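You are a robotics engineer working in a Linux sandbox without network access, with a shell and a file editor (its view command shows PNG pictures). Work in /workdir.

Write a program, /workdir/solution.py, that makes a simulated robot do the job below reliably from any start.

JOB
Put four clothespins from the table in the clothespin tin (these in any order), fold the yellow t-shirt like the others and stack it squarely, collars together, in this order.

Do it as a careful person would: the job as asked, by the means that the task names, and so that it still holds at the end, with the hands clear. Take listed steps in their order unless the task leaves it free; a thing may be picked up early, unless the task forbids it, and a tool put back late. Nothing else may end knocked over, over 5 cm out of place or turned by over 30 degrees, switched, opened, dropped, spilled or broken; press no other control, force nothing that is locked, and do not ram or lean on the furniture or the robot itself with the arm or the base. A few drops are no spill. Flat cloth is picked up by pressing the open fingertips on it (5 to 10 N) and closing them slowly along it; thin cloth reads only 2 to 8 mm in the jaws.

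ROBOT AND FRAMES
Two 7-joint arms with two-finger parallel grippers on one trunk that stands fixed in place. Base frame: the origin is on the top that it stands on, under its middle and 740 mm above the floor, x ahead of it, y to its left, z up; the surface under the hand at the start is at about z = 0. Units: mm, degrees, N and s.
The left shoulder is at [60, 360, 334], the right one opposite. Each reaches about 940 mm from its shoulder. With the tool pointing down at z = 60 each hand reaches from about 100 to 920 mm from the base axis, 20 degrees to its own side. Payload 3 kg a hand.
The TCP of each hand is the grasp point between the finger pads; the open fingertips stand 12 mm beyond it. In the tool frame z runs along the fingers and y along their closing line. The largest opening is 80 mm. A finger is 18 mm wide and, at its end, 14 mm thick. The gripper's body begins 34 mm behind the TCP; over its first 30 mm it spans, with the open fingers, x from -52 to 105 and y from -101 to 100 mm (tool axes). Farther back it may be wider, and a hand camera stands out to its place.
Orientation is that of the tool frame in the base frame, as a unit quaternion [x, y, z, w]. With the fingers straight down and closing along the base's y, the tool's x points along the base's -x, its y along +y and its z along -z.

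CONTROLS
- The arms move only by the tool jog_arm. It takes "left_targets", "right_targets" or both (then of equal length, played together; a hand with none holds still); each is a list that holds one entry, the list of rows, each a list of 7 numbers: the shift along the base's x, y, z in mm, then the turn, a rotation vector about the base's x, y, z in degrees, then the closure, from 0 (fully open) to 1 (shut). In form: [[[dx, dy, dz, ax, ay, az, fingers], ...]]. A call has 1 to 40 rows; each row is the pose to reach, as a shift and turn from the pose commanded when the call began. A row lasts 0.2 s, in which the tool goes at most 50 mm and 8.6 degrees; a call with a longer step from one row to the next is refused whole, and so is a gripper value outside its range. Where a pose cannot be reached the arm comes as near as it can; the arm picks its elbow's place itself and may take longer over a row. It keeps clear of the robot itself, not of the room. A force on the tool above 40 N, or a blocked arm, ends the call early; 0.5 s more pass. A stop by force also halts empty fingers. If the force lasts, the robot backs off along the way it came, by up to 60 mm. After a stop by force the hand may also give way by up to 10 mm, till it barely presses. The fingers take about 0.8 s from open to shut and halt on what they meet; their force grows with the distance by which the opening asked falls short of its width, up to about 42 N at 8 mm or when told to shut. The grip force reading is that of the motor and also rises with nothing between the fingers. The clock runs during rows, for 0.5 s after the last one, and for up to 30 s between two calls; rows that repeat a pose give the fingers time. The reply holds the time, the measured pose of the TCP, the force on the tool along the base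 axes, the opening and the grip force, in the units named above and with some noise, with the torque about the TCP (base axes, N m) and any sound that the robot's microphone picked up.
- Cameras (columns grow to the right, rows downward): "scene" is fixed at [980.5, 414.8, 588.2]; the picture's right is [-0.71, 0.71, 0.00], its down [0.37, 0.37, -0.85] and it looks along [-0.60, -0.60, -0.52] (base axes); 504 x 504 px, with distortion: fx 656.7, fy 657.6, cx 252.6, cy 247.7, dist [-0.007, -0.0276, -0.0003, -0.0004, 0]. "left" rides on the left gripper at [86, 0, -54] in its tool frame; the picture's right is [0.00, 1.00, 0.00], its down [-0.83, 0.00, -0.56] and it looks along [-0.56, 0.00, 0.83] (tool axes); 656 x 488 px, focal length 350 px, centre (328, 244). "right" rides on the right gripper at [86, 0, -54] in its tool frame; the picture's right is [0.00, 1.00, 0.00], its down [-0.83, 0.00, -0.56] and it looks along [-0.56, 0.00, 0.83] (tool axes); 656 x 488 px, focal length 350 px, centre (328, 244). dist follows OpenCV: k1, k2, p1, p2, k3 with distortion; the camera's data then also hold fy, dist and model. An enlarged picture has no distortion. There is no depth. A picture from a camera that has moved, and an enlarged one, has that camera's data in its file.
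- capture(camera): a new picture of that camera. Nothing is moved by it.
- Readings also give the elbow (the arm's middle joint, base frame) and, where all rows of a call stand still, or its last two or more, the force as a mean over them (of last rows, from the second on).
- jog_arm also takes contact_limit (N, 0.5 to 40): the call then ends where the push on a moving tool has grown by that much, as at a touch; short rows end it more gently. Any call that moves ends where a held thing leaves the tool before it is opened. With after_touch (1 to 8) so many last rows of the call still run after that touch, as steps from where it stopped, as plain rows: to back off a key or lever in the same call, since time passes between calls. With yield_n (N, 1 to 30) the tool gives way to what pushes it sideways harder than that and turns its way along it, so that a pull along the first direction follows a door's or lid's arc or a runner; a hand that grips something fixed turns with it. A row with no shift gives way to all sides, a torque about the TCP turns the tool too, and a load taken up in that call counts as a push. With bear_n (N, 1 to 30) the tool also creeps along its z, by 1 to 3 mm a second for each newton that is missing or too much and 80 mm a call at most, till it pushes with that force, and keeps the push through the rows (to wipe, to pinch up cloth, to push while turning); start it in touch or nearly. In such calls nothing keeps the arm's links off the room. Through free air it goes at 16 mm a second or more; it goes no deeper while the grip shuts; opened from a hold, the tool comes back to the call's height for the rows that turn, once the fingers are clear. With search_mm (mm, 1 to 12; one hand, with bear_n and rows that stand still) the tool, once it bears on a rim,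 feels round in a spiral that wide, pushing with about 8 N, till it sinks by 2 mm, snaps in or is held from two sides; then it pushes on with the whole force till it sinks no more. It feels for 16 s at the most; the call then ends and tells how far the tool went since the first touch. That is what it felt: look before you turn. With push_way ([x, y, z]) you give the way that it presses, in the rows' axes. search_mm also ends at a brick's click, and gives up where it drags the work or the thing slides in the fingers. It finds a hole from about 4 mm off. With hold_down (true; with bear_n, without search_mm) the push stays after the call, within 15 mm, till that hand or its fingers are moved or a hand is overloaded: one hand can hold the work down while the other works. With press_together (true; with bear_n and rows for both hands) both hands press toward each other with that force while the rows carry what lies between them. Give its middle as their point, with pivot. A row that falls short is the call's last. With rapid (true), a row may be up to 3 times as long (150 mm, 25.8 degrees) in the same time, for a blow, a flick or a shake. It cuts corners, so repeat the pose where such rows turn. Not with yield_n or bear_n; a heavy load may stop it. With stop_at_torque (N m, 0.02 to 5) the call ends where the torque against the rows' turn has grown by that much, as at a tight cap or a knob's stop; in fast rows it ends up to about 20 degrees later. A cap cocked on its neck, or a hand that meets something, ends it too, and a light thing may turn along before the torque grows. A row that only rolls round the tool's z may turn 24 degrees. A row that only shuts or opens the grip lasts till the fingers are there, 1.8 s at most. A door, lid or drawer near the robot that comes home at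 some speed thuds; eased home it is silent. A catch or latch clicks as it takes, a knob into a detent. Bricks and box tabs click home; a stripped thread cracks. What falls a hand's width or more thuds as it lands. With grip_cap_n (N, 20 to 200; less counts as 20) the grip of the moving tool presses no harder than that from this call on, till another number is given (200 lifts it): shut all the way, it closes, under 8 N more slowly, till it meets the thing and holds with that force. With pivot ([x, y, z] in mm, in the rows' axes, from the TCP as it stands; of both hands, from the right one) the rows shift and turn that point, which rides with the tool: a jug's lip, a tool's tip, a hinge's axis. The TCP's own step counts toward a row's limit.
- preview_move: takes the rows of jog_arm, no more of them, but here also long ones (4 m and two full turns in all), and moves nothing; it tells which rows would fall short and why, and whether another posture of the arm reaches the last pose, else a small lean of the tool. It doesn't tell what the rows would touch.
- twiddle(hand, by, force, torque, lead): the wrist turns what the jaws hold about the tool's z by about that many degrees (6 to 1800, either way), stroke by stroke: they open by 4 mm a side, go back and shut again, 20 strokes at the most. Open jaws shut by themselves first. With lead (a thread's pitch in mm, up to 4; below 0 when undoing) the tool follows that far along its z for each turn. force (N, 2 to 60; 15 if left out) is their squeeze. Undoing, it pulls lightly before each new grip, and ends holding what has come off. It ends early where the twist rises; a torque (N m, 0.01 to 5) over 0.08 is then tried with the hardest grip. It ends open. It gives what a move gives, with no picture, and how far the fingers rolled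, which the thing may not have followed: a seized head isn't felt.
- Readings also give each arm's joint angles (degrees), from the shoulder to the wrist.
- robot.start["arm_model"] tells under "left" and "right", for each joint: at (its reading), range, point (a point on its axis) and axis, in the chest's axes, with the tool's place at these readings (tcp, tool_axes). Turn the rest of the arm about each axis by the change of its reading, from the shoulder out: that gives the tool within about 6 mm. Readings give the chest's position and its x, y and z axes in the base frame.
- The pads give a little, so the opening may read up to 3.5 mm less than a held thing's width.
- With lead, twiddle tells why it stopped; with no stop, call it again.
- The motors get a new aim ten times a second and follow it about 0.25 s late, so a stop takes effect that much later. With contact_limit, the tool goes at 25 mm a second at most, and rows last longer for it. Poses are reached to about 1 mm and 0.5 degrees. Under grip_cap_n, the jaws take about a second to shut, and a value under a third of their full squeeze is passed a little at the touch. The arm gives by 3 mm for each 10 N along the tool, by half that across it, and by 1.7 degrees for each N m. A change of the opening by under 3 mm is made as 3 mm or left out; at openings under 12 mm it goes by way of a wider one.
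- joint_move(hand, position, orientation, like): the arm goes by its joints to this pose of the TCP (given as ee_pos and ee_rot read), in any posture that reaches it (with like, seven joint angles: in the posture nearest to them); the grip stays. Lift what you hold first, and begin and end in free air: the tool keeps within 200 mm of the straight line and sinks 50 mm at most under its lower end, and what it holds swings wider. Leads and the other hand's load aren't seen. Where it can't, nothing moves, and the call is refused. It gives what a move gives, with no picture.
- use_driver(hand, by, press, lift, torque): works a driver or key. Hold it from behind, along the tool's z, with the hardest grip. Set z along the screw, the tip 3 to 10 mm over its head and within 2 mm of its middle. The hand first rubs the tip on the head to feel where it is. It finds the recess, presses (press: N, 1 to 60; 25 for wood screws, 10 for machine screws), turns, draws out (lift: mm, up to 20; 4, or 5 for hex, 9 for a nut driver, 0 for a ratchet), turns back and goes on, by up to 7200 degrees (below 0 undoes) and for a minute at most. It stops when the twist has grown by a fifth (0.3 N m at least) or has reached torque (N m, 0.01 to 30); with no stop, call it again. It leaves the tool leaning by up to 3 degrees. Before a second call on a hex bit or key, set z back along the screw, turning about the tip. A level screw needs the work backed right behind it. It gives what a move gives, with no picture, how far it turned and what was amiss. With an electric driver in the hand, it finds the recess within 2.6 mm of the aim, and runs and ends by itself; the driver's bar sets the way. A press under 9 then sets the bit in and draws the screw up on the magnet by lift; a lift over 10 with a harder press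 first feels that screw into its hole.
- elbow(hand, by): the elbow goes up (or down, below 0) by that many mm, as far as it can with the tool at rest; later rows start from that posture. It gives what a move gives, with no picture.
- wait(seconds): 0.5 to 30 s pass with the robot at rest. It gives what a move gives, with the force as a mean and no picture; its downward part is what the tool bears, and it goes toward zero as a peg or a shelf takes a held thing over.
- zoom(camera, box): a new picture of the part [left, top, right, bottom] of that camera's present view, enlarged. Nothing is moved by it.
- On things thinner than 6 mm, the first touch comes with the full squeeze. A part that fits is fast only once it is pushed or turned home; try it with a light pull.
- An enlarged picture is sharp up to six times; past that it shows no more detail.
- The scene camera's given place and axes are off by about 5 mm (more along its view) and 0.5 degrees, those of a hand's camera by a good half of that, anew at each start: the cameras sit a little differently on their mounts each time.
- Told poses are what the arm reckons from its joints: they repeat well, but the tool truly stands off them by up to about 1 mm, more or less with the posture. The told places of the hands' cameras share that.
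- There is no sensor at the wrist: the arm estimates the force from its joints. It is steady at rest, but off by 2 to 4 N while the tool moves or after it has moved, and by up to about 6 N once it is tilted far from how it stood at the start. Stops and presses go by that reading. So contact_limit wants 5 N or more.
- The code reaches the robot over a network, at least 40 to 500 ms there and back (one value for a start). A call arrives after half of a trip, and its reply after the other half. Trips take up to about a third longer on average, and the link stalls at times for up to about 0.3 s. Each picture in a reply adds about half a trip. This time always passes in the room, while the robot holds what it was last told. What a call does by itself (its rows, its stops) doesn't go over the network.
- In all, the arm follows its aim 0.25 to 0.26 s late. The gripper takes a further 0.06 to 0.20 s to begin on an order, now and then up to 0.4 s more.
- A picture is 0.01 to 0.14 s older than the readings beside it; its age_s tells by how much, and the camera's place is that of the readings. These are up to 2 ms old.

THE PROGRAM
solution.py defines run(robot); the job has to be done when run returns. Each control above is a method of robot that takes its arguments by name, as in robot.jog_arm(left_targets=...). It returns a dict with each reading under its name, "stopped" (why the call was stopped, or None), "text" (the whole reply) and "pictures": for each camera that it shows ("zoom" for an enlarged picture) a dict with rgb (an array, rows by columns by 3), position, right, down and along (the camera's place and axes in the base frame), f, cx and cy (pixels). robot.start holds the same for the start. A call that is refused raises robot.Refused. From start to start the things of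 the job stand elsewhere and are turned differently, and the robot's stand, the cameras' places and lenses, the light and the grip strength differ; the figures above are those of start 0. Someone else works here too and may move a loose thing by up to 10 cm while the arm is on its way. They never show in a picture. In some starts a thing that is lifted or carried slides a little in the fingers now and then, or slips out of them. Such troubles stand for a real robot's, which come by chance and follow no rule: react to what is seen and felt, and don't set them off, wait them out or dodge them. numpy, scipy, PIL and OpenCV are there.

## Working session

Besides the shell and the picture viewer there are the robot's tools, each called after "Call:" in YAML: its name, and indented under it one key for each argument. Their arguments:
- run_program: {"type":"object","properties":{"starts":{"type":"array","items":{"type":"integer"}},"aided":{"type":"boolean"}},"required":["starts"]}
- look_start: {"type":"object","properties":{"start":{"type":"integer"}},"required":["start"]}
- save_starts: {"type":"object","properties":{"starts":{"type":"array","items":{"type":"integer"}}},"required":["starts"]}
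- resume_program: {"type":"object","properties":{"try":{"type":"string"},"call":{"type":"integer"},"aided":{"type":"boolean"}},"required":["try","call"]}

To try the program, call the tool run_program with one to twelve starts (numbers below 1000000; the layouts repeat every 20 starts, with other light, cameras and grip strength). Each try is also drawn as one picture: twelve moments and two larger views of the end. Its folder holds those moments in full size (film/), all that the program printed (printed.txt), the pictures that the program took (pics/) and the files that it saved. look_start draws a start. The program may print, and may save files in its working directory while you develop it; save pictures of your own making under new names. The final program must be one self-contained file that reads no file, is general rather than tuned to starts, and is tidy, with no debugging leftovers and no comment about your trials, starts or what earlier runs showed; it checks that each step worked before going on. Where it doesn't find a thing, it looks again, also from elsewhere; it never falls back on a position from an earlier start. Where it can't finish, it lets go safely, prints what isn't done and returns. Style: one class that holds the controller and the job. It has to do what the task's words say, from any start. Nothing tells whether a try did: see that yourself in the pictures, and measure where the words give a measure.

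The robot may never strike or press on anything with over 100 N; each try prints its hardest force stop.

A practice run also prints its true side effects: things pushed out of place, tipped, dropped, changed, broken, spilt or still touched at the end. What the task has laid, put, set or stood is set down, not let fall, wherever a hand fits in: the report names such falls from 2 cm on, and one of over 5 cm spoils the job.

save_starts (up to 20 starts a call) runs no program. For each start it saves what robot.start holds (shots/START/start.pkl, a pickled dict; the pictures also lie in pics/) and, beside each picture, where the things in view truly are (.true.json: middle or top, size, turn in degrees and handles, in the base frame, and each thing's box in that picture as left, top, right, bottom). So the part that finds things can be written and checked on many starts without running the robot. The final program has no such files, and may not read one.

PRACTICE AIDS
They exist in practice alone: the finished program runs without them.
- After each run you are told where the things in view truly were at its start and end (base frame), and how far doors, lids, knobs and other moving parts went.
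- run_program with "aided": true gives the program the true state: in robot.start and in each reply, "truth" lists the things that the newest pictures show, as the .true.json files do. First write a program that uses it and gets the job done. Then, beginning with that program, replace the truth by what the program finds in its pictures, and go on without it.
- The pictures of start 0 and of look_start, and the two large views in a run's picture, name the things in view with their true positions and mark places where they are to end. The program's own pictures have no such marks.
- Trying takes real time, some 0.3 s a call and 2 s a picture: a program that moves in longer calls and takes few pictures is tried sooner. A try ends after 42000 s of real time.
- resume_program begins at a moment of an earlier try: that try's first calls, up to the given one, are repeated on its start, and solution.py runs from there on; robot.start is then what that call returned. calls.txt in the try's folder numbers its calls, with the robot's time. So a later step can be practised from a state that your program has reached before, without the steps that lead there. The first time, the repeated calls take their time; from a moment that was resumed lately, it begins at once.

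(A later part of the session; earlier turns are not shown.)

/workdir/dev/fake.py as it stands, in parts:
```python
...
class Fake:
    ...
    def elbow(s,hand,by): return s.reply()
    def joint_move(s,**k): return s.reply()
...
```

```bash
cd /workdir; sed -n 1,420p dev/job.py
```

```text
"""Put the clothespins in their tin, then fold the yellow t-shirt and stack it on the pile.

Lengths are in mm and angles in degrees, in the base frame.  A hand's yaw is the heading from
its camera to its fingers; the fingers close across that heading.
"""
import cv2
import numpy as np
from scipy.spatial.transform import Rotation

SIDE = {'left': 1, 'right': -1}
SHOULDER = np.array([60.0, 360.0, 333.0])
CAMERA = np.array([86.0, 0.0, -54.0])
FINGER_ROW = 330                        # below this row a hand camera shows the fingers
TIP = 12                                # height of the TCP when the fingertips touch the table
TABLE = (130, 724, -404, 780)           # the part of the table top to work on: x and y limits
PIN = (106, 16)
TIN = (150, 85)
TIN_HEIGHT = 50
TIN_PARK = np.array([365.0, -347.0])    # where the tin waits while the shirt needs the table
PILE = (229, 189)
PILE_HEIGHT = 42
PILE_PARK = 240                         # a y at which both hands reach over the pile
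REST_JOINTS = (0, -17, 0, 143, 0, 52, -60)
# Half of the flat shirt's outline, as (way from the hem, way from the middle line).
SHIRT = np.array([(0, 159), (250, 157), (233, 192), (313, 244), (387, 138), (427, 54), (410, 0)])


class Housework:
    """The controller of both arms and the job they do."""

    def __init__(self, robot):
        self.robot = robot
        self.now = robot.start
        self.aim = {hand: dict(at=self.place(hand), yaw=0.0, pitch=None, opening=80.0)
                    for hand in SIDE}
        self.camera_shift = {hand: self.finger_offset(robot.start['pictures'][hand])
                             for hand in SIDE}
        self.tin = None
        self.pile = None
        self.homes = {}

    # ------------------------------------------------------------------ geometry

    @staticmethod
    def way(heading):
        """The unit vector in the table's plane with this heading."""
        return np.array([np.cos(np.radians(heading)), np.sin(np.radians(heading))])

    @staticmethod
    def heading(vector):
        return np.degrees(np.arctan2(vector[1], vector[0]))

    @staticmethod
    def nearest(angle, to, period=180):
        """The angle, give or take whole periods, that lies nearest to another."""
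        return to + (angle - to + period / 2) % period - period / 2

    @staticmethod
    def upright(yaw, pitch=0):
        """Fingers down; a positive pitch swings them toward the camera's side."""
        return Rotation.from_euler('ZY', [yaw, pitch + 180], degrees=True)

    def orientation(self, hand, at, yaw, pitch):
        """The tool's orientation; with no pitch given it leans as little as its reach needs."""
        if pitch is not None:
            return self.upright(yaw, pitch)
        out = np.array(at[:2]) - SHOULDER[:2] * (1, SIDE[hand])
        leans = np.radians(sorted(range(-50, 70), key=abs))
        wrist_out = np.linalg.norm(out) - 207 * np.sin(leans) - 88 * np.cos(leans)
        wrist_up = at[2] + 207 * np.cos(leans) - 88 * np.sin(leans) - SHOULDER[2]
        span = np.hypot(wrist_out, wrist_up)
        lean = leans[np.argmax((wrist_out > 170) & (span > 215) & (span < 675))]
        axis = np.array([out[1], -out[0], 0]) / np.linalg.norm(out)
        return Rotation.from_rotvec(axis * lean) * self.upright(yaw)

    # ------------------------------------------------------------------ moving

    def place(self, hand):
        return np.array(self.now[hand + '_ee_pos'], float)

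    def turn(self, hand):
        return Rotation.from_quat(self.now[hand + '_ee_rot'])

    def width(self, hand):
        return self.now[hand + '_grip_width']

    def jog(self, rows, **options):
        """Play rows for one hand or both; tells whether the call ran to its end."""
        targets = {hand + '_targets': [np.asarray(r, float).tolist()] for hand, r in rows.items()}
        self.now = self.robot.jog_arm(**targets, **options)
        return not self.now['stopped']

    def plan(self, legs, step):
        """The poses and openings, row by row, that lead each hand through the legs."""
        hands = [hand for hand in SIDE if any(hand in leg for leg in legs)]
        track = {hand: [(self.place(hand), self.turn(hand), self.aim[hand]['opening'])]
                 for hand in hands}
        for leg in legs:
            spans, count = {}, 1
            for hand in hands:
                aim = self.aim[hand]
                at, turn, opening = track[hand][-1]
                swing = np.radians([0, 0, leg.get(hand, {}).get('yaw', aim['yaw']) - aim['yaw']])
                aim.update(leg.get(hand, {}))
                shift = tilt = np.zeros(3)
                if {'at', 'yaw', 'pitch'} & set(leg.get(hand, ())):
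                    goal = self.orientation(hand, aim['at'], aim['yaw'], aim['pitch'])
                    shift = aim['at'] - at
                    tilt = (goal * (Rotation.from_rotvec(swing) * turn).inv()).as_rotvec()
                spans[hand] = shift, swing, tilt, aim['opening'] - opening
                spin = np.degrees(np.linalg.norm(swing + tilt))
                count = max(count, int(max(np.linalg.norm(shift) / step, spin / 8.1)) + 1)
            for hand, (shift, swing, tilt, widen) in spans.items():
                at, turn, opening = track[hand][-1]
                track[hand] += [(at + shift * t,
                                 Rotation.from_rotvec(tilt * t) * Rotation.from_rotvec(swing * t) * turn,
                                 opening + widen * t) for t in np.arange(1, count + 1) / count]
        return track

    def move(self, *legs, step=46, **options):
        """Go through legs, each {hand: changes to its aim}; tells whether no touch ended it.

        Only a move with a contact limit may be stopped.  Any other stop, and falling short
        of the goal, is an error.
        """
        track = self.plan(legs, step)
        while len(next(iter(track.values()))) > 1:
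            rows = {hand: np.array([[*(at - start), *(turn * facing.inv()).as_rotvec(degrees=True),
                                     np.clip(1 - opening / 80, 0, 1)] for at, turn, opening in rest[:40]])
                    for hand, ((start, facing, _), *rest) in track.items()}
            count = min(np.cumprod(np.linalg.norm(r[:, 3:6], axis=1) < 170).sum() for r in rows.values())
            track = {hand: poses[count:] for hand, poses in track.items()}
            ended = self.jog({hand: r[:count] for hand, r in rows.items()}, **options)
            if not ended or any(np.linalg.norm(self.place(hand) - poses[0][0]) > 20
                                for hand, poses in track.items()):
                for hand in track:
                    facing = self.heading(self.turn(hand).apply([0, 1, 0])) - 90
                    self.aim[hand].update(at=self.place(hand),
                                          yaw=self.nearest(facing, -60 * SIDE[hand], 360))
                if not ended and 'contact_limit' in options:
                    return False
                raise RuntimeError('a move fell short: %s' % self.now['stopped'])
        return True

    def above(self, hand, height, **changes):
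        """An aim straight over the hand's present one."""
        return dict(at=(*self.aim[hand]['at'][:2], height), **changes)

    def camera_at(self, at, pitch=30):
        """An aim that puts the hand's camera at a place; at pitch 30 it looks straight down."""
        return dict(at=at - self.upright(0, pitch).apply(CAMERA), yaw=0, pitch=pitch)

    @staticmethod
    def aside(hand, yaw=60):
        """An aim out of the other hand's way and out of its view."""
        return dict(at=(480, 380 * SIDE[hand], 270), yaw=-yaw * SIDE[hand], pitch=None)

    def withdraw(self, *hands):
        """Take hands out to their own sides, and set right an elbow that has swung over."""
        self.move({hand: self.aside(hand) for hand in hands})
        for hand in hands:
            if abs(self.now[hand + '_joint angles'][2]) > 25:
                self.now = self.robot.joint_move(hand=hand, position=self.now[hand + '_ee_pos'],
                                                 orientation=self.now[hand + '_ee_rot'],
                                                 like=list(REST_JOINTS))

    def let_go(self):
        """Set down whatever the hands hold and take them clear."""
        for hand in SIDE:
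            self.aim[hand].update(at=self.place(hand), pitch=None)
        holding = [hand for hand in SIDE if self.aim[hand]['opening'] == 0]
        if holding:
            shift = min(0, 620 - max(self.place(hand)[0] for hand in holding))
            self.move({hand: dict(at=self.place(hand) + (shift, 0, 0)) for hand in holding},
                      {hand: dict(at=np.minimum(self.place(hand) + (shift, 0, 0), (1e3, 1e3, 90)))
                       for hand in holding})
            self.move({hand: self.above(hand, TIP + 10) for hand in holding}, contact_limit=12)
            self.move({hand: self.above(hand, self.place(hand)[2] + 4) for hand in holding},
                      {hand: dict(opening=24) for hand in holding})
        self.move({hand: self.above(hand, max(self.place(hand)[2], 130)) for hand in SIDE})
        self.withdraw(*SIDE)

    # ------------------------------------------------------------------ seeing

    @staticmethod
    def finger_offset(picture):
        """How far the camera sits off the fingers' middle, from their mirror line."""
        grey = np.log(cv2.GaussianBlur(picture['rgb'], (0, 0), 1.2).mean(2) + 10)
        edges = np.clip(cv2.Sobel(grey, -1, 1, 0)[345:430], -0.5, 0.5)
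        shifts = np.arange(-40, 41)
        likeness = [-(edges * np.roll(edges[:, ::-1], shift, 1)).sum() for shift in shifts]
        return (shifts[np.argmax(likeness)] - 1) / 2 * 105 / picture['f']

    def look(self, hand):
        picture = dict(self.robot.capture(camera=hand)['pictures'][hand])
        picture['position'] = picture['position'] - picture['right'] * self.camera_shift[hand]
        return picture

    @staticmethod
    def from_above(picture, height, area=TABLE, cell=2):
        """The picture on a level plane: log colours, which cells it shows, and their places."""
        grid = np.stack(np.meshgrid(np.arange(area[0], area[1], cell),
                                    np.arange(area[2], area[3], cell), indexing='ij'), -1)
        rays = np.dstack([grid, np.full(grid.shape[:2], height)]) - picture['position']
        depth = np.maximum(rays @ picture['along'], 1)
        column = (picture['cx'] + picture['f'] * (rays @ picture['right']) / depth).astype('f4')
        row = (picture['cy'] + picture['f'] * (rays @ picture['down']) / depth).astype('f4')
        seen = (column > 1) & (column < picture['rgb'].shape[1] - 2) & (row > 1) & (row < FINGER_ROW)
        rgb = cv2.remap(cv2.GaussianBlur(picture['rgb'], (0, 0), 0.7), column, row, cv2.INTER_LINEAR)
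        seen &= (grid[..., 0] < TABLE[1] + 12) & (grid[..., 1] > TABLE[2] - 8)
        return np.log(rgb.astype('f4') + 6), seen, grid.astype(float)

    @staticmethod
    def tints(colours, seen):
        """How much redder and how much less blue than the table's wood each cell is."""
        red, warm = colours[..., 0] - colours[..., 1], colours[..., 1] - colours[..., 2]
        wood = seen & (red > 0.08) & (red < 0.55) & (warm - red < 0.25)
        if not wood.any():
            return red - 0.25, warm - 0.3
        return red - np.median(red[wood]), warm - np.median(warm[wood])

    def yellow(self, colours, seen):
        red, warm = self.tints(colours, seen)
        return (warm - red > 0.22) & (warm > 0.12) & (red > -0.4) & (colours[..., 0] > 3.3) & seen

    def find_boxes(self, field, grid, size, rim, headings):
        """Rate each cell as the middle of a rectangle that is set inside its rim and clear outside."""
        cell = grid[1, 0, 0] - grid[0, 0, 0]
        reach = int((np.hypot(*size) / 2 + rim + 6) / cell)
        offsets = np.dstack(np.mgrid[-reach:reach + 1, -reach:reach + 1]) * cell
        scores = []
        for heading in headings:
            outside = np.maximum(abs(offsets @ self.way(heading)) - size[0] / 2,
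                                 abs(offsets @ self.way(heading + 90)) - size[1] / 2)
            inner, outer = (np.clip((rim / 2 - abs(outside - middle)) / cell + 0.5, 0, 1)
                            for middle in (-rim / 2, rim / 2 + 1))
            kernel = (inner / inner.sum() - outer / outer.sum()).astype('f4')
            scores.append(cv2.filter2D(field.astype('f4'), -1, kernel,
                                       borderType=cv2.BORDER_CONSTANT))
        return np.max(scores, 0), np.asarray(headings)[np.argmax(scores, 0)]

    def find_box(self, field, grid, size, rim, least):
        """The middle and heading of the best such rectangle, or None if it rates too low."""
        headings = np.arange(0, 180, 4.0)
        for _ in range(2):
            score, heading = self.find_boxes(field, grid, size, rim, headings)
            best = np.unravel_index(score.argmax(), score.shape)
            headings = heading[best] + np.arange(-3, 4.0)
        return (grid[best], heading[best]) if score[best] > least else None

    def within(self, grid, box, size, margin):
        """Which places lie in a rectangle, given by its middle and heading, or near it."""
        offsets = grid - box[0]
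        return ((abs(offsets @ self.way(box[1])) < size[0] / 2 + margin)
                & (abs(offsets @ self.way(box[1] + 90)) < size[1] / 2 + margin))

    @staticmethod
    def around(middle, reach):
        return middle[0] - reach, middle[0] + reach, middle[1] - reach, middle[1] + reach

    def find_tin(self, picture, area=(200, 730, -420, 200), cell=2):
        """The tin stands where both its foot and its rim would show red in the picture."""
        red = []
        for height in (2, TIN_HEIGHT):
            colours, seen, grid = self.from_above(picture, height, area, cell)
            mask = np.uint8((self.tints(colours, seen)[0] > 0.25) & seen)
            for outline in cv2.findContours(mask, cv2.RETR_EXTERNAL, cv2.CHAIN_APPROX_SIMPLE)[0]:
                cv2.fillConvexPoly(mask, cv2.convexHull(outline), 1)
            red.append(np.where(seen, mask, np.nan))
        tin = self.find_box(np.nan_to_num(np.fmin(*red), nan=0.5), grid, TIN, 6, 0.42)
        return tin and (tin[0], self.nearest(tin[1], self.tin[1] if self.tin else 90))

    def find_pins(self, picture, area=TABLE, cell=2, headings=np.arange(0, 180, 4.0)):
        """The middle and heading of each clothespin that lies on the table outside the tin."""
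        colours, seen, grid = self.from_above(picture, PIN[1] * 0.7, area, cell)
        levels = np.uint8(colours * 45)
        levels[~seen] = np.median(levels[seen], 0)
        wood = (cv2.medianBlur(levels, 80 // cell + 1) + 0.5) / 45
        lift = colours - wood
        light = lift[..., 1] + lift[..., 2]
        headroom = np.clip(0.6 * (np.log(261) - wood[..., 1:]).sum(2), 0.12, 0.5)
        pale = np.clip(np.minimum(light, 3 * (light - 2 * lift[..., 0])) / headroom, 0, 1) * seen
        score, heading = self.find_boxes(pale, grid, PIN, 8, headings)
        score[self.within(grid, self.tin, TIN, 5)] = 0
        score[cv2.erode(np.uint8(seen), np.ones((30 // cell,) * 2)) == 0] = 0
        score[cv2.blur(np.float32(self.yellow(colours, seen)), (60 // cell,) * 2) > 0.35] = 0
        pins = []
        while score.max() > 0.45:
            best = np.unravel_index(score.argmax(), score.shape)
            pins.append((grid[best], heading[best]))
            score[self.within(grid, pins[-1], (160, 0), 14)] = 0
        return pins

    @staticmethod
    def largest_patch(mask):
        """The largest connected part of a mask, with its holes filled."""
        mask = cv2.morphologyEx(np.uint8(mask), cv2.MORPH_CLOSE, np.ones((3, 3)))
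        mask = cv2.morphologyEx(mask, cv2.MORPH_OPEN, np.ones((3, 3)))
        outlines = cv2.findContours(mask, cv2.RETR_EXTERNAL, cv2.CHAIN_APPROX_NONE)[0]
        mask[:] = 0
        if outlines:
            cv2.drawContours(mask, [max(outlines, key=cv2.contourArea)], 0, 1, cv2.FILLED)
        return mask > 0

    def find_shirt(self, picture, height=5):
        """The places that the yellow shirt covers, and whether its red print shows."""
        colours, seen, grid = self.from_above(picture, height, (130, 780, -420, 780))
        ink = (self.tints(colours, seen)[0] > 0.25) & seen & ~self.within(grid, self.tin, TIN, 45)
        mask = self.largest_patch(self.yellow(colours, seen) | ink)
        if mask.sum() < 1500:
            raise RuntimeError('the yellow shirt is not in view')
        return grid[mask], (mask & ink).sum() > 80

    def local(self, places, frame):
        """Places as (along, across) in a frame that is given by its origin and heading."""
        return (places - frame[0]) @ np.array([self.way(frame[1]), self.way(frame[1] + 90)]).T

    def world(self, frame, along, across):
        return frame[0] + along * self.way(frame[1]) + across * self.way(frame[1] + 90)

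    def rectangle(self, places, toward):
        """The tightest rectangle round places, headed within 45 degrees of a heading; its size."""
        middle, _, angle = cv2.minAreaRect(np.float32(places))
        frame = np.array(middle), self.nearest(angle, toward, 90)
        return frame, np.ptp(self.local(places, frame), axis=0)

    def find_pile(self, picture):
        """The blue shirt's middle and the heading of its collar, where its outline is notched."""
        colours, seen, grid = self.from_above(picture, PILE_HEIGHT - 8, (200, 740, 0, 780))
        blue = grid[self.largest_patch((colours[..., 2] - colours[..., 0] > 0.15) & seen)]
        if len(blue) * 4 < 0.7 * PILE[0] * PILE[1]:
            return None
        frame, size = self.rectangle(blue, 0)
        frame = frame[0], frame[1] + 90 * (size[1] > size[0])
        along = self.local(blue, frame)[:, 0]
        collar_ahead = (along > along.max() - 16).sum() < (along < along.min() + 16).sum()
        return frame[0], self.nearest(frame[1] + 180 * (not collar_ahead), 180, 360)

    def fit_shirt(self, cloth):
        """Match the flat shirt's outline to the cloth.

        Gives the hem's middle with the heading to the collar, the share of the body that the
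        cloth fills, and the area of cloth that lies outside the outline.
        """
        cell, reach, centre = 5, 62, np.array([215, 0])
        outline = np.vstack([SHIRT, SHIRT[::-1] * (1, -1)])
        body = np.vstack([SHIRT[[0, 1, 4, 5, 6]], SHIRT[[5, 4, 1, 0]] * (1, -1)])
        corner = cloth.mean(0) - cell * 100
        mask = np.zeros((200, 200), 'u1')
        mask[tuple(np.clip(np.rint((cloth - corner) / cell).astype(int), 0, 199).T)] = 1
        rim = np.float32(mask - cv2.erode(mask, cv2.getStructuringElement(cv2.MORPH_CROSS, (3, 3))))

        def drawn(polygon, heading):
            image = np.zeros((2 * reach + 1,) * 2, 'u1')
            corners = self.local(polygon, (centre, -heading))[:, ::-1] / cell + reach
            return cv2.fillPoly(image, [np.int32(corners * 16)], 1, shift=4)

        def rate(heading):
            trunk, whole = drawn(body, heading), drawn(outline, heading)
            depth = sum(cv2.distanceTransform(side, cv2.DIST_L2, 3) for side in (trunk, 1 - trunk))
            near = cv2.dilate(whole, np.ones((7, 7)))
            score = (cv2.filter2D(rim, -1, np.exp(-(depth - 1) ** 2 / 4))
                     + cv2.filter2D(np.float32(mask), -1, np.float32(0.12 * near + 0.03 * trunk)))
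            best = np.unravel_index(score.argmax(), score.shape)
            return (score[best], heading, corner + cell * np.array(best),
                    cv2.filter2D(np.float32(mask), -1, np.float32(trunk))[best] / trunk.sum(),
                    mask.sum() - cv2.filter2D(np.float32(mask), -1, np.float32(near))[best])

        rough = max(map(rate, range(0, 360, 5)))[1]
        _, heading, middle, filled, stray = max(map(rate, rough + np.arange(-3, 4)))
        return (middle - centre[0] * self.way(heading), heading), filled, stray * cell ** 2

    # ------------------------------------------------------------------ clothespins

    def survey_pins(self):
        """Look down with the right hand, from elsewhere if need be; finds the tin and the pins."""
        for view in ((510, -150, 500), (450, -220, 570), (520, -20, 570)):
            self.move({'right': self.camera_at(view, 24), 'left': self.aside('left')})
            picture = self.look('right')
            tin = self.find_tin(picture)
            if tin:
                self.tin = tin
                return self.find_pins(picture)
        raise RuntimeError('the tin is not in view')

    def room_beside(self, pin, others):
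        """The distance from a pin's middle to the nearest other pin."""
        along = np.linspace(-0.5, 0.5, 12)[:, None] * PIN[0]
        return min([np.linalg.norm(middle + along * self.way(heading) - pin[0], axis=1).min()
                    for middle, heading in others] + [100])

    def lower(self, hand, height):
        """Go down gently to a height; tells whether nothing was in the way."""
        for _ in range(2):
            self.move({hand: self.above(hand, height)}, contact_limit=12)
            if self.place(hand)[2] < height + 4:
                return True
            self.move({hand: self.above(hand, self.place(hand)[2] + 4)})
        return False

    def take_pin(self, pin):
        """Pick up a pin after a close look at it; tells whether it is in the fingers."""
        yaw = self.nearest(pin[1], 45)
        self.move({'right': dict(at=(*pin[0], 105), yaw=yaw, pitch=0, opening=30)})
        found = self.find_pins(self.look('right'), self.around(pin[0], 90), 1,
                               yaw + np.arange(-10, 11, 2.0))
        found = [near for near in found if self.within(near[0], pin, (70, 28), 0)]
        if not found:
            return False
        middle, yaw = found[0]
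        self.move({'right': dict(at=(*middle, 60), yaw=yaw)}, {'right': dict(at=(*middle, 34))})
        if self.lower('right', TIP + 6):
            self.move({'right': dict(opening=0)}, grip_cap_n=200)
            if 10 < self.width('right') < 21:
                return True
        self.move({'right': dict(opening=30)}, {'right': self.above('right', 90)})
        return False

    def hover_at_tin(self, across, **changes):
        """Bring the right hand over the tin, this far from its middle line, checking where it is."""
```

```bash
cd /workdir; sed -n 420,900p dev/job.py
```

```text
        """Bring the right hand over the tin, this far from its middle line, checking where it is."""
        def over(along, height):
            return {'right': dict(at=(*self.world(self.tin, along, across), height),
                                  yaw=self.tin[1], pitch=0, **changes)}

        for _ in range(3):
            self.move({'right': self.above('right', max(self.place('right')[2], 90))}, over(-8, 125))
            tin = self.find_tin(self.look('right'), self.around(self.tin[0], 130), 1)
            if tin and np.linalg.norm(tin[0] - self.tin[0]) < 20:
                self.tin = tin
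                self.move(over(0, 76))
                return
            self.survey_pins()
        raise RuntimeError('the tin is not where it was seen')

    def put_pin(self, count):
        """Set the held pin down in the tin, beside or on those that are there already."""
        self.hover_at_tin(9 if count % 2 else -9)
        if self.width('right') < 10:
            raise RuntimeError('a clothespin slipped out')
        self.lower('right', (35, 35, 40, 49)[min(count, 3)])
        if self.place('right')[2] > 64:
            raise RuntimeError('a clothespin did not go into the tin')
        self.move({'right': dict(opening=22)}, {'right': self.above('right', 100)})

    def fill_tin(self):
        """Put the pins in the tin, until a look from above shows none outside it."""
        pins, placed = [], 0
        for _ in range(14):
            try:
                pins = pins or self.survey_pins()
                if not pins:
                    if placed >= 4:
                        return
                    self.move({'right': self.camera_at((560, -60, 540), 24)})
                    pins = self.find_pins(self.look('right'))
                    if not pins:
                        break
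                rooms = [self.room_beside(pin, pins[:i] + pins[i + 1:]) for i, pin in enumerate(pins)]
                if self.take_pin(pins.pop(int(np.argmax(rooms)))):
                    self.put_pin(placed)
                    placed += 1
                else:
                    pins = []
            except (RuntimeError, self.robot.Refused) as trouble:
                print('Clothespins:', trouble)
                self.let_go()
                pins = []
        print('Not sure that all four clothespins are in the tin.')

    def slide_tin(self, middle, heading):
        """Slide the tin by its long wall to a place and heading, and check that it is there."""
        wall = 2 - TIN[1] / 2

        def carry(at, yaw, inland=0):
            at = np.array([at[0], max(at[1], TABLE[2] + inland)])
            return {'right': dict(at=(*self.world((at, yaw), 0, wall), 50), yaw=yaw)}

        for _ in range(4):
            self.hover_at_tin(wall, opening=24)
            if self.lower('right', 50):
                self.move({'right': dict(opening=0)})
                self.move(carry(*self.tin, 105), carry(middle, heading, 105), carry(middle, heading),
                          {'right': dict(opening=22)}, step=30)
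                self.tin = middle, heading
            self.move({'right': self.above('right', 110)},
                      {'right': self.camera_at((max(middle[0], 400) + 30, middle[1] + 30, 360), 24)})
            tin = self.find_tin(self.look('right'))
            if tin:
                self.tin = tin
            else:
                self.survey_pins()
            if np.linalg.norm(self.tin[0] - middle) < 15 and abs(self.tin[1] - heading) < 10:
                return
        raise RuntimeError('the tin could not be moved')

    # ------------------------------------------------------------------ the pile

    def look_at_pile(self, stacked=False):
        """Find the pile anew: by its blue shirt, or by the yellow one once that lies on it."""
        near = self.pile[0] if self.pile else np.array([530, 520])
        for shift, height in (((0, 0), 480), ((-30, -90), 580), ((-30, 90), 580)):
            self.move({'left': self.camera_at((*(np.maximum(near, (470, 0)) + shift), height), 24)})
            picture = self.look('left')
            if stacked:
                cloth = self.find_shirt(picture, PILE_HEIGHT + 12)[0]
                pile = self.rectangle(cloth, self.pile[1])[0]
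            else:
                pile = self.find_pile(picture)
            if pile:
                self.pile = pile
                return picture
        raise RuntimeError('the pile is not in view')

    def push_pile(self, middle, heading):
        """Push the bottom shirt with the open left fingers along an arc to a place and heading."""
        start, facing = self.pile
        shift = middle - start
        quarter = round((self.heading(shift) - (facing + heading) / 2) / 90)
        headings = np.linspace(facing, heading, 7) if np.linalg.norm(shift) > 60 else np.full(7, facing)
        pushes = headings + 90 * quarter
        arc = np.cumsum([(0, 0), *map(self.way, (pushes[1:] + pushes[:-1]) / 2)], axis=0)
        arc *= np.linalg.norm(shift) / np.linalg.norm(arc[-1])
        slip = self.local(shift - arc[-1], (0, pushes[3] + 0))[1] / np.linalg.norm(shift)
        path = start + arc + np.linspace(0, 1, 7)[:, None] * (shift - arc[-1])
        depth = PILE[quarter % 2] / 2 + 12
        yaws = pushes + 180 + self.nearest(pushes[3] + 180, -45, 360) - (pushes[3] + 180)

        def behind(step, gap=0, height=19):
            at = self.world((path[step], pushes[step]), -depth - gap, np.clip(-slip * depth, -35, 35))
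            return {'left': dict(at=(*at, height), yaw=yaws[step], pitch=30, opening=80)}

        self.move(behind(0, 40, 170), behind(0, 40, 80))
        self.move(behind(0, 40), *map(behind, range(7)), step=22)
        self.move(behind(6, 30), behind(6, 30, 170))
        self.pile = middle, heading

    def move_pile(self, middle, heading, stacked):
        """Push the pile, and look, until it stands near enough to a place and heading."""
        for _ in range(4):
            if np.linalg.norm(self.pile[0] - middle) < 25:
                return
            self.push_pile(middle, heading)
            self.look_at_pile(stacked)
        raise RuntimeError('the pile could not be moved')

    def pile_park(self):
        """The end of an arc along which the pile can be pushed to where both hands reach it."""
        def end(heading):
            course = self.way((heading + self.pile[1]) / 2 + 90)
            return self.pile[0] + course * (PILE_PARK - self.pile[0][1]) / course[1], heading

        def strain(pile):
            far = np.linalg.norm(self.world(pile, -110, 76) - SHOULDER[:2] * (1, -1))
            near = np.linalg.norm(self.world(pile, 150, -76) - SHOULDER[:2])
            return max(far - 760, 300 - near, 0) + 0.3 * abs(pile[1] - self.pile[1])

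        return min(map(end, self.pile[1] + np.arange(-45, 46, 3)), key=strain)

    # ------------------------------------------------------------------ handling cloth

    def overview(self, height=5):
        """Clear the hands away and find the shirt from above."""
        self.withdraw(*SIDE)
        self.move({'left': self.camera_at((480, 70, 590), 24)})
        return self.find_shirt(self.look('left'), height)

    def tip(self, cloth, heading, inset=20):
        """A spot just inside the cloth's farthest point along a heading."""
        reach = cloth @ self.way(heading)
        ends = cloth[reach > reach.max() - 3]
        end = ends[np.linalg.norm(ends - ends.mean(0), axis=1).argmin()]
        inward = self.heading(cloth[np.linalg.norm(cloth - end, axis=1) < 45].mean(0) - end)
        return end + inset * self.way(inward)

    def check_hold(self, *hands):
        if min(map(self.width, hands)) < 0.3:
            raise RuntimeError('the cloth is not in the fingers')

    def pinch(self, spots, height=0, opening=36):
        """Pinch up cloth at {hand: (place, yaw)}; tells whether every hand holds some."""
        def over(height, apart=0, least=0):
            return {hand: dict(at=(max(at[0], least), at[1] + apart * SIDE[hand], height),
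                               yaw=yaw, pitch=0, opening=opening) for hand, (at, yaw) in spots.items()}

        legs = [over(height + 85), over(height + TIP + 8)]
        if len(spots) == 2 and min(self.place(hand)[2] for hand in SIDE) > 200:
            legs.insert(0, over(200, max(0, 280 + spots['right'][0][1] - spots['left'][0][1]), 400))
        self.move(*legs)
        gaps = [opening, *np.linspace(opening, 12, 5)[1:], 0]
        rows = [[0.2 * (i % 2), 0, 0, 0, 0, 0, 1 - gap / 80] for i, gap in enumerate(gaps)]
        self.jog({hand: rows for hand in spots}, bear_n=7)
        for hand in spots:
            self.aim[hand].update(at=self.place(hand), opening=0)
        if min(map(self.width, spots)) > 0.3:
            return True
        self.release(*spots)
        return False

    def release(self, *hands):
        """Open the fingers and lift them off the cloth."""
        self.move({hand: dict(opening=40) for hand in hands},
                  {hand: self.above(hand, self.aim[hand]['at'][2] + 85) for hand in hands})

    def pinch_pair(self, left, right, height=0, opening=36):
        """Pinch a spot with each hand, the fingers closing across the line between them."""
        heading = self.nearest(self.heading(left - right), 90, 360)
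        return self.pinch({'left': (left, heading - 180), 'right': (right, heading)}, height, opening)

    def take(self, one, other):
        """Pinch two spots; where one lies behind the other, the arm from across takes the far one."""
        slant = (-0.3 * np.sign(one[1] + other[1]), 1)
        left, right = (one, other) if (one - other) @ slant > 0 else (other, one)
        if not self.pinch_pair(left, right):
            raise RuntimeError('the fingers missed the cloth')

    def held_line(self):
        """The middle between the hands, their distance, and the heading from right to left."""
        left, right = self.place('left')[:2], self.place('right')[:2]
        return ((left + right) / 2, np.linalg.norm(left - right),
                self.nearest(self.heading(left - right), 90, 360))

    def pair(self, span, x, y, height, heading=90):
        """An aim for both hands with their cameras outward."""
        return {hand: dict(at=(*((x, y) + side * span / 2 * self.way(heading)), height),
                           yaw=heading - 90 - 90 * side, pitch=None) for hand, side in SIDE.items()}

    def hang(self, height, longest):
        """Lift what both hands hold until it hangs across the robot's front, and pull it taut."""
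        middle, span, heading = self.held_line()
        self.move(*(self.pair(span, *pose)
                    for pose in np.linspace((*middle, 60, heading), (450, 0, height, 90), 4)))
        if longest > span + 10:
            taut = not self.move(self.pair(longest, 450, 0, height), contact_limit=5)
            span = self.held_line()[1] - 15 if taut else longest
        self.check_hold(*SIDE)
        return span

    def lay(self, span, *path):
        """Take what both hands hold through poses (x, y, height, heading) and let it go."""
        self.move(*(self.pair(span, *pose) for pose in path))
        self.release(*SIDE)

    # ------------------------------------------------------------------ spreading the shirt

    def lay_strip(self, hand, other):
        """Hang the shirt from one hand and lay it out across the table, the other hand looking."""
        side = SIDE[hand]
        self.move({hand: self.above(hand, 200, pitch=None), other: self.aside(other, 90)},
                  {hand: dict(at=(560, -side * 235, 530), yaw=-side * 90),
                   other: dict(at=(470, -side * 520, 270))},
                  {hand: dict(at=(560, side * 20, 275))},
                  {hand: dict(at=(560, side * 280, 26)),
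                   other: dict(at=(560, -side * 220, 400), yaw=side * 90, pitch=0)})
        self.check_hold(hand)
        return self.find_shirt(self.look(other))[0]

    def hold_longest(self, cloth):
        """Take the lowest point in turns, until the hands hold the shirt's far-apart ends."""
        hand, other = 'left', 'right'
        if len(cloth) * 4 < 45e3:
            self.move({hand: dict(at=(*cloth.mean(0), 170), yaw=0, pitch=0, opening=50)},
                      {hand: self.above(hand, 75)}, {hand: dict(opening=0)})
        if not 0.5 < self.width(hand) < 35 or self.aim[hand]['opening']:
            self.move({hand: self.above(hand, max(self.place(hand)[2], 170), opening=40)})
            self.pinch({hand: (self.tip(cloth, 90), -90)})
        for turn in range(4):
            self.check_hold(hand)
            cloth = self.lay_strip(hand, other)
            for inset in (20, 32):
                if self.pinch({other: (self.tip(cloth, 90 * SIDE[other], inset), -90 * SIDE[other])}):
                    break
            else:
                break
            if turn and self.held_line()[1] > 450 - 20 * turn:
                return
            self.release(hand)
            hand, other = other, hand
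        raise RuntimeError('the ends of the shirt were not found')

    def open_up(self, cloth):
        """Lay the shirt out by its longest diagonal, then by one end and a third corner."""
        self.hold_longest(cloth)
        span = self.hang(330, self.held_line()[1] + 30)
        self.lay(span, (230, 0, 360), (310, 0, 280), (620, 0, 70), (680, 0, 22))
        cloth = self.overview()[0]
        third = self.tip(cloth, 180)
        end = max(self.tip(cloth, 70), self.tip(cloth, -70), key=lambda end: abs(end[1] - third[1]))
        self.take(third, end)
        span = self.hang(370, min(490, self.held_line()[1] + 50))
        self.lay(span, (200, 0, 400), (270, 0, 320), (580, 0, 70), (640, 0, 22))

    def lay_by_hem(self, cloth, frame, face_up):
        """Take the hem's corners and draw the shirt onto the table, face down and hem near."""
        hem = cloth[self.local(cloth, frame)[:, 0] < 130]
        self.take(*(self.tip(hem, frame[1] + 135 * side, 24) for side in (1, -1)))
        _, span, heading = self.held_line()
        span = self.hang(430, 320 if span < 275 else 0)
        if (self.way(frame[1]) @ self.way(heading - 90) > 0) == face_up:
            self.lay(span, (460, 0, 430, 135), (470, -120, 430, 180), (470, -130, 210, 180),
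                     (470, 40, 22, 180))
            cloth = self.overview()[0]
            self.take(*(self.tip(cloth, heading, 24) for heading in (35, 145)))
            span = self.hang(430, 320 if self.held_line()[1] < 275 else 0)
        self.lay(span, (770, 0, 460), (765, 0, 350), (400, 0, 70), (285, 0, 22))

    def spread(self):
        """Work on the shirt until it lies flat and face down; gives its places and its frame."""
        tries = 0
        for _ in range(10):
            try:
                cloth, face_up = self.overview()
                frame, filled, stray = self.fit_shirt(cloth)
                print('FIT', frame, round(filled, 2), stray, face_up, len(cloth) * 4)
                if filled > 0.95 and stray < 1500 and not face_up and self.way(frame[1])[0] > 0.9:
                    return cloth, frame
                if filled > 0.6 and stray < 8000 and tries < 3:
                    tries += 1
                    self.lay_by_hem(cloth, frame, face_up)
                else:
                    tries = 0
                    self.open_up(cloth)
            except (RuntimeError, self.robot.Refused) as trouble:
                print('Spreading the shirt:', trouble)
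                self.let_go()
        raise RuntimeError('the shirt could not be spread out')

    # ------------------------------------------------------------------ folding and stacking

    def carry_over(self, goals, rise):
        """Take held cloth along an arc to {hand: place} and let it go there."""
        starts = {hand: self.place(hand) for hand in goals}
        self.move(*({hand: dict(at=starts[hand] + (goal - starts[hand]) * (1 - np.cos(t)) / 2
                                + (0, 0, rise * np.sin(t))) for hand, goal in goals.items()}
                    for t in np.linspace(0, np.pi, 9)[1:]), step=36)
        self.check_hold(*goals)
        self.release(*goals)

    def fold_side(self, cloth, frame, hand, crease):
        """Fold the sleeve and hem corner on a hand's side over a line this far from the middle."""
        side, other = SIDE[hand], 'right' if hand == 'left' else 'left'
        flat = self.local(cloth, frame) * (1, side)
        for inset in (0, 8):
            grips = {hand: self.tip(flat[(flat[:, 0] > 240) & (flat[:, 0] < 370)], 85, 20 + inset),
                     other: np.array([30, flat[abs(flat[:, 0] - 30) < 8, 1].max() - 11 - inset])}
            if self.pinch({each: (self.world(frame, along, side * across), frame[1] - 90 * SIDE[each])
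                           for each, (along, across) in grips.items()}):
                self.carry_over({each: np.r_[self.world(frame, along, side * (2 * crease - across)), 26]
                                 for each, (along, across) in grips.items()}, 55)
                return
        raise RuntimeError('the fingers missed the side of the shirt')

    def take_end(self, cloth, frame, insets, height, opening):
        """Pinch the corners of the cloth's end that is nearest to a frame's origin."""
        flat = self.local(cloth, frame)
        middle = np.median(flat[flat[:, 0] < flat[:, 0].min() + 100, 1])
        for inset in insets:
            spots = [self.world(frame, flat[abs(flat[:, 1] - middle - 66 * side) < 8, 0].min() + inset,
                                middle + 76 * side) for side in (1, -1)]
            if self.pinch_pair(*sorted(spots, key=lambda spot: -spot[1]), height, opening):
                return inset
        raise RuntimeError('the fingers missed the end of the shirt')

    def fold(self, cloth, frame):
        """Fold the sides in and the hem up to the collar; gives the packet's places."""
        frame = frame[0], self.nearest(frame[1], 0, 360)
        self.fold_side(cloth, frame, 'left', PILE[1] / 2)
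        cloth = self.overview()[0]
        self.fold_side(cloth, frame, 'right', PILE[1] / 2)
        cloth = self.overview(8)[0]
        length = np.ptp(self.local(cloth, frame)[:, 0])
        inset = self.take_end(cloth, frame, (6, 20), 6, 44)
        travel = 2 * (length - PILE[0] - inset) + 10
        self.carry_over({hand: np.r_[self.place(hand)[:2] + travel * self.way(frame[1]), 40]
                         for hand in SIDE}, 135)
        return self.overview(12)[0]

    def stack(self, cloth, heading, height):
        """Lift the packet by its fold and draw it onto the pile, face up, the collars together."""
        inset = self.take_end(cloth, (np.zeros(2), heading), (8, 22), height + 16, 56)
        middle, span, facing = self.held_line()
        across = self.pile[1] - 90
        poses = [(*middle, height + 70, facing), (*(middle + 130 * self.way(heading)), height + 230, facing),
                 (*(middle + 150 * self.way(heading)), 300, facing)]
        end = inset - PILE[0] / 2
        poses += [(*self.world(self.pile, end + ahead, 0), PILE_HEIGHT + above, across)
                  for ahead, above in ((265, 260), (250, 205), (150, 140), (40, 60), (0, 30))]
        self.move(*(self.pair(span, *pose) for pose in poses[:4]), step=36)
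        self.check_hold(*SIDE)
        self.move(*(self.pair(span, *pose) for pose in poses[4:]), step=28)
        self.release(*SIDE)

    def run(self):
        raise NotImplementedError


def run(robot):
    Housework(robot).run()
```

```bash
cd /workdir
cat runs/009_start44/printed.txt | head -150; ls runs/009_start44 runs/009_start44/pics | head -80
```

```text
#1 survey_pins jog_arm real7 t=2.5 8r  L[480. 380. 270.] w79.9 F[ 1. -1.  1.] j[ 10. -18. -13. 147.  -5.  50. -59.] R[ 566. -150.  416.] w79.9 F[-0. -1. -1.] j[ 12.  13.   9.  86.   6. 103.  21.]  
#2 survey_pins capture real1 
#3 take_pin jog_arm real10 t=7.4 17r  R[518. 248. 105.] w30.0 F[-1.  0.  2.] j[ 35.  59.  29.  67. -28.  61. -68.]  
#4 take_pin capture real2 
#5 survey_pins jog_arm real10 t=11.6 17r  L[480. 380. 269.] w79.9 F[ 1. -1.  1.] j[ 10. -18. -13. 147.  -5.  50. -59.] R[ 567. -151.  416.] w30.0 F[ 1. -0. -1.] j[  8.  14.  14.  86.   5. 103.  22.]  
#6 survey_pins capture real1 
#7 take_pin jog_arm real13 t=15.8 13r  R[ 478. -148.  104.] w30.0 F[1. 0. 0.] j[  5.  13.  20. 144. -10.  25. -66.]  
#8 take_pin capture real2 
#9 take_pin jog_arm real7 t=17.1 2r  R[ 480. -144.   34.] w30.0 F[ 1. -0.  1.] j[ 11.  25.  13. 140. -20.  17. -56.]  
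#10 take_pin jog_arm real4 t=18.4 1r {'contact_limit': 12} R[ 480. -146.   18.] w30.0 F[-2.  1.  0.] j[ 12.  27.  11. 139. -22.  15. -55.]  
#11 take_pin jog_arm real4 t=19.5 1r {'grip_cap_n': 200} R[ 480. -145.   18.] w0.0 F[-1.  1. -0.] j[ 12.  27.  11. 140. -22.  14. -55.]  
#12 take_pin jog_arm real7 t=21.1 3r  R[ 479. -144.   90.] w30.0 F[ 1.  0. -1.] j[  6.  16.  20. 143. -14.  23. -61.]  
#13 survey_pins jog_arm real14 t=24.3 13r  L[480. 380. 270.] w79.9 F[ 1. -1.  1.] j[ 10. -18. -13. 147.  -5.  50. -59.] R[ 567. -151.  416.] w30.0 F[-2. -1. -1.] j[  6.  14.  16.  87.   5. 102.  22.]  
#14 survey_pins capture real2 
#15 take_pin jog_arm real19 t=29.3 17r  R[518. 249. 105.] w30.0 F[-1. -1. -1.] j[ 32.  61.  34.  66. -34.  62. -65.]  
#16 take_pin capture real2 
#17 survey_pins jog_arm real14 t=33.5 17r  L[480. 380. 270.] w79.9 F[ 1. -1.  1.] j[ 10. -18. -13. 147.  -5.  50. -59.] R[ 567. -151.  415.] w30.0 F[ 0. -2.  1.] j[  1.  14.  21.  87.   4. 102.  23.]  
#18 survey_pins capture real2 
#19 take_pin jog_arm real22 t=38.8 17r  R[516. 251. 105.] w30.0 F[-1. -1.  0.] j[ 30.  62.  38.  66. -37.  64. -64.]  
#20 take_pin capture real2 
#21 survey_pins jog_arm real19 t=43.1 17r  L[480. 380. 270.] w79.9 F[ 1. -0.  0.] j[ 10. -18. -13. 147.  -5.  50. -59.] R[ 567. -151.  416.] w30.0 F[-1. -1. -0.] j[ -5.  15.  29.  87.   2. 102.  24.]  
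#22 survey_pins capture real2 
#23 take_pin jog_arm real23 t=48.5 17r  R[518. 249. 104.] w30.0 F[-1.  0. -0.] j[ 27.  64.  44.  65. -44.  66. -61.]  
#24 take_pin capture real2 
#25 survey_pins jog_arm real18 t=52.6 17r  L[480. 381. 270.] w79.9 F[ 0. -1.  0.] j[ 10. -18. -13. 147.  -5.  50. -58.] R[ 566. -151.  416.] w30.0 F[-0. -0. -0.] j[-12.  16.  37.  87.   1. 102.  26.]  
#26 survey_pins capture real1 
#27 take_pin jog_arm real21 t=57.8 17r  R[518. 248. 105.] w30.0 F[ 1. -0.  1.] j[ 25.  66.  48.  66. -48.  67. -60.]  
#28 take_pin capture real2 
#29 survey_pins jog_arm real21 t=62.0 17r  L[480. 380. 270.] w79.9 F[ 0. -1.  0.] j[ 10. -18. -13. 147.  -5.  50. -59.] R[ 566. -151.  416.] w30.0 F[-0.  0. -1.] j[-19.  18.  46.  87.  -2. 102.  28.]  
#30 survey_pins capture real2 
#31 take_pin jog_arm real20 t=67.1 17r  R[517. 249. 104.] w30.0 F[-1.  0. -1.] j[ 24.  68.  52.  64. -52.  69. -59.]  
#32 take_pin capture real2 
#33 survey_pins jog_arm real17 t=71.5 17r  L[480. 380. 270.] w79.9 F[ 0. -0.  0.] j[ 10. -18. -13. 147.  -5.  50. -59.] R[ 567. -151.  416.] w30.0 F[ 1. -1. -0.] j[-27.  21.  56.  86.  -6. 102.  31.]  
#34 survey_pins capture real1 
#35 take_pin jog_arm real19 t=76.3 17r  R[518. 249. 106.] w30.0 F[-0.  1.  0.] j[ 22.  71.  57.  64. -57.  71. -58.]  
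#36 take_pin capture real2 
#37 survey_pins jog_arm real17 t=80.5 17r  L[480. 380. 270.] w79.9 F[0. 0. 0.] j[ 10. -18. -13. 147.  -5.  50. -59.] R[ 566. -150.  416.] w30.0 F[ 0. -1. -0.] j[-33.  24.  65.  87.  -9. 103.  34.]  
#38 survey_pins capture real2 
#39 take_pin jog_arm real18 t=85.3 17r  R[518. 248. 104.] w30.0 F[-0. -2.  0.] j[ 20.  73.  60.  65. -61.  72. -56.]  
#40 take_pin capture real2 
#41 survey_pins jog_arm real21 t=89.6 17r  L[480. 380. 270.] w79.9 F[ 1. -0.  0.] j[ 10. -18. -13. 147.  -5.  50. -59.] R[ 567. -150.  416.] w30.0 F[ 0.  1. -0.] j[-36.  28.  72.  87. -13. 103.  37.]  
#42 survey_pins capture real2 
#43 take_pin jog_arm real17 t=94.7 17r  R[518. 248. 104.] w30.0 F[-0. -2.  0.] j[ 19.  75.  64.  64. -64.  74. -56.]  
#44 take_pin capture real2 
#45 survey_pins jog_arm real12 t=99.1 17r  L[480. 380. 270.] w79.9 F[ 0. -0.  0.] j[ 10. -18. -13. 147.  -5.  50. -59.] R[ 566. -150.  416.] w30.0 F[ 1. -2.  1.] j[-38.  34.  77.  86. -18. 105.  40.]  
#46 survey_pins capture real1 
#47 take_pin jog_arm real10 t=104.2 17r  R[518. 248. 105.] w30.0 F[-1.  0.  0.] j[ 18.  76.  66.  64. -66.  75. -56.]  
#48 take_pin capture real1 
#49 survey_pins jog_arm real8 t=108.4 17r  L[480. 380. 270.] w79.9 F[ 0. -0.  0.] j[ 10. -18. -13. 147.  -5.  50. -59.] R[ 567. -150.  416.] w30.0 F[ 1. -2. -0.] j[-40.  36.  81.  86. -20. 105.  43.]  
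#50 survey_pins capture real1 
#51 take_pin jog_arm real10 t=113.6 17r  R[518. 248. 104.] w30.0 F[-2. -0.  1.] j[ 18.  78.  68.  64. -69.  77. -55.]  
#52 take_pin capture real2 
#53 survey_pins jog_arm real9 t=117.8 17r  L[480. 380. 270.] w79.9 F[-0. -0.  0.] j[ 10. -18. -13. 147.  -5.  50. -59.] R[ 567. -150.  417.] w30.0 F[ 1. -1. -0.] j[-40.  40.  83.  85. -23. 107.  45.]  
#54 survey_pins capture real1 
#55 take_pin jog_arm real16 t=121.8 12r  R[516. 248. 105.] w30.0 F[ 2. -1. -0.] j[ 26.  65.  46.  66. -45.  66. 115.]  
#56 take_pin capture real2 
#57 survey_pins jog_arm real18 t=125.0 12r  L[480. 380. 270.] w79.9 F[-0. -1. -0.] j[ 10. -18. -13. 147.  -5.  50. -58.] R[ 566. -150.  415.] w30.0 F[ 0.  0. -1.] j[-40.  39.  84.  86. -23. 106.  45.]  
#58 survey_pins capture real2 
#59 take_pin jog_arm real18 t=130.0 17r  R[519. 248. 105.] w30.0 F[2. 0. 0.] j[ 18.  79.  70.  63. -70.  78. -55.]  
#60 take_pin capture real2 
Not sure that all four clothespins are in the tin.
home (array([ 386., -228.]), np.float64(86.0))
#61 hover_at_tin jog_arm real58 t=133.9 12r  R[ 427. -238.  125.] w24.0 F[ 0. -0. -0.] j[-80.  58.  88. 152. -75.  61. -18.]  
#62 hover_at_tin capture real1 
#63 hover_at_tin jog_arm real6 t=136.2 2r  R[ 431. -233.   76.] w24.0 F[-1.  0.  0.] j[-72.  58.  77. 149. -83.  57. -14.]  
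#64 slide_tin jog_arm real6 t=137.8 1r {'contact_limit': 12} R[ 430. -233.   51.] w24.0 F[ 1. -0.  2.] j[-69.  59.  72. 148. -87.  55. -12.]  
#65 slide_tin jog_arm real5 t=139.0 1r  R[ 430. -233.   51.] w2.7 F[ 1. -0.  2.] j[-69.  59.  72. 148. -87.  55. -11.]  
#66 slide_tin jog_arm real19 t=143.4 15r  R[ 365. -388.   50.] w21.6 F[1. 1. 0.] j[-92.  29.  66. 163. -82.  27.  51.]  
#67 slide_tin jog_arm real9 t=147.5 7r  R[ 487. -316.  275.] w21.6 F[ 0. -1. -0.] j[-20.  -2.  24. 127.   3.  79.   3.]  
#68 slide_tin capture real2 
parked (array([ 364., -346.]), np.float64(1.0))
#69 withdraw jog_arm real6 t=150.2 8r  L[480. 380. 270.] w79.9 F[ 0. -0.  0.] j[ 10. -18. -13. 147.  -5.  50. -59.] R[ 480. -380.  270.] w21.6 F[-0.  1. -1.] j[-16. -18.  14. 147.   5.  50. -66.]  
#70 run joint_move real4 t=151.5 {'hand': 'right', 'position': [479.9, -380.3, 270.1], 'orientation': [-0.498, 0.867, -0.002, -0.001], 'like': [0, -17, 0, 143, 0, 52, -60]} R[ 480. -380.  271.] w21.6 F[ 0.  0. -1.] j[ -1. -17.  -2. 147.  -1.  50. -62.]  
#71 look_at_pile jog_arm real6 t=153.7 8r  L[586. 520. 396.] w79.9 F[-1.  0.  1.] j[  1.  14. -18.  88.  -2. 100. -17.]  
#72 look_at_pile capture real1 
pile (array([553., 576.]), np.float64(159.44395446777344)) goal (array([451., 385.]), np.float64(144.44395446777344))
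#73 push_pile jog_arm real6 t=156.7 11r  L[605. 714.  81.] w79.9 F[-0.  0.  1.] j[-21.  55. -24.  73.  34.  85.  16.]  
#74 push_pile jog_arm real24 t=160.7 17r  L[513. 471.  17.] w79.9 F[-0.  1. -0.] j[  1.  35. -20. 122.  35.  56.  10.]  
#75 push_pile jog_arm real6 t=162.2 5r  L[531. 496. 171.] w79.9 F[-0. -0.  1.] j[  2.  19. -25. 119.  24.  72.  18.]  
#76 look_at_pile jog_arm real4 t=164.2 7r  L[526. 384. 395.] w79.9 F[-1.  0. -0.] j[ 13.  -0. -15. 107.  -1.  98.  -2.]  
#77 look_at_pile capture real1 
pile (array([464., 382.]), np.float64(148.62699127197266))
#78 push_pile jog_arm real9 t=168.6 17r  L[389. 256.  79.] w79.9 F[ 2. -2.  1.] j[ 26.   4.  -3. 160. -71.  31. -31.]  
#79 push_pile jog_arm real53 t=172.6 17r  L[518. 476.  19.] w79.9 F[ 1. -2. -1.] j[  7.  29. -21. 136. -88.  16. -35.]  
#80 push_pile jog_arm real4 t=174.1 5r  L[507. 446. 170.] w79.9 F[ 2. -1. -1.] j[  9.  -1. -16. 149. -60.  31. -66.]  
#81 look_at_pile jog_arm real7 t=177.5 14r  L[610. 576. 395.] w79.9 F[-1.  1. -1.] j[ -1.  24. -22.  76.  -1. 104. -24.]  
#82 look_at_pile capture real2 
pile (array([559., 577.]), np.float64(160.25315856933594))
#83 withdraw jog_arm real6 t=180.1 8r  L[480. 380. 270.] w79.9 F[ 1. -1.  0.] j[ 12. -18. -15. 147.  -6.  50. -58.]  
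#84 hover_at_tin jog_arm real6 t=182.8 9r  R[ 356. -387.  124.] w24.6 F[0. 1. 1.] j[-28. -17.  31. 174.  23.  23. -22.]  
#85 hover_at_tin capture real1 
#86 hover_at_tin jog_arm real5 t=184.6 2r  R[ 366. -388.   76.] w24.6 F[1. 0. 1.] j[-41.  -1.  36. 172.  -1.   9.  -5.]  
#87 slide_tin jog_arm real4 t=186.3 1r {'contact_limit': 12} R[ 366. -389.   50.] w24.6 F[ 1. -2.  1.] j[-32.   8.  16. 168. -36.   4.  19.]  
#88 slide_tin jog_arm real4 t=187.4 1r  R[ 366. -389.   50.] w2.7 F[ 1. -2.  1.] j[-32.   8.  16. 168. -36.   4.  19.]  
#89 slide_tin jog_arm real14 t=191.4 15r  R[ 426. -231.   50.] w21.6 F[-1. -1.  0.] j[-31.  20.  40. 153. -48.  17. -32.]  
#90 slide_tin jog_arm real8 t=195.0 14r  R[ 487. -198.  276.] w21.6 F[ 1. -2. -1.] j[-80. -16.  94. 122.  20.  82.   3.]  
#91 slide_tin capture real1 
back (array([ 382., -226.]), np.float64(87.0))
#92 withdraw jog_arm real6 t=197.6 8r  L[480. 380. 270.] w79.9 F[ 1. -1.  0.] j[ 12. -18. -15. 147.  -6.  50. -58.] R[ 479. -380.  270.] w21.6 F[-0.  1.  1.] j[-48. -24.  45. 147.  22.  53. -79.]  
#93 withdraw joint_move real6 t=199.8 {'hand': 'right', 'position': [479.3, -379.8, 270.2], 'orientation': [-0.501, 0.866, 0.001, 0.002], 'like': [0, -17, 0, 143, 0, 52, -60]} R[ 479. -380.  271.] w21.6 F[1. 2. 2.] j[ -1. -18.  -2. 147.  -0.  50. -63.]  
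runs/009_start44:
calls.txt
film
film.png
pics
printed.txt
solution.py

runs/009_start44/pics:
000_left.json
000_left.png
000_right.json
000_right.png
000_scene.json
000_scene.png
002_right.json
002_right.png
005_right.json
005_right.png
007_right.json
007_right.png
010_right.json
010_right.png
017_right.json
017_right.png
020_right.json
020_right.png
022_right.json
022_right.png
025_right.json
025_right.png
027_right.json
027_right.png
030_right.json
030_right.png
032_right.json
032_right.png
035_right.json
035_right.png
037_right.json
037_right.png
040_right.json
040_right.png
042_right.json
042_right.png
045_right.json
045_right.png
047_right.json
047_right.png
050_right.json
050_right.png
052_right.json
052_right.png
055_right.json
055_right.png
057_right.json
057_right.png
060_right.json
060_right.png
062_right.json
062_right.png
065_right.json
065_right.png
067_right.json
067_right.png
070_right.json
070_right.png
072_right.json
072_right.png
075_right.json
075_right.png
077_right.json
077_right.png
085_right.json
085_right.png
089_left.json
089_left.png
095_left.json
095_left.png
102_left.json
```

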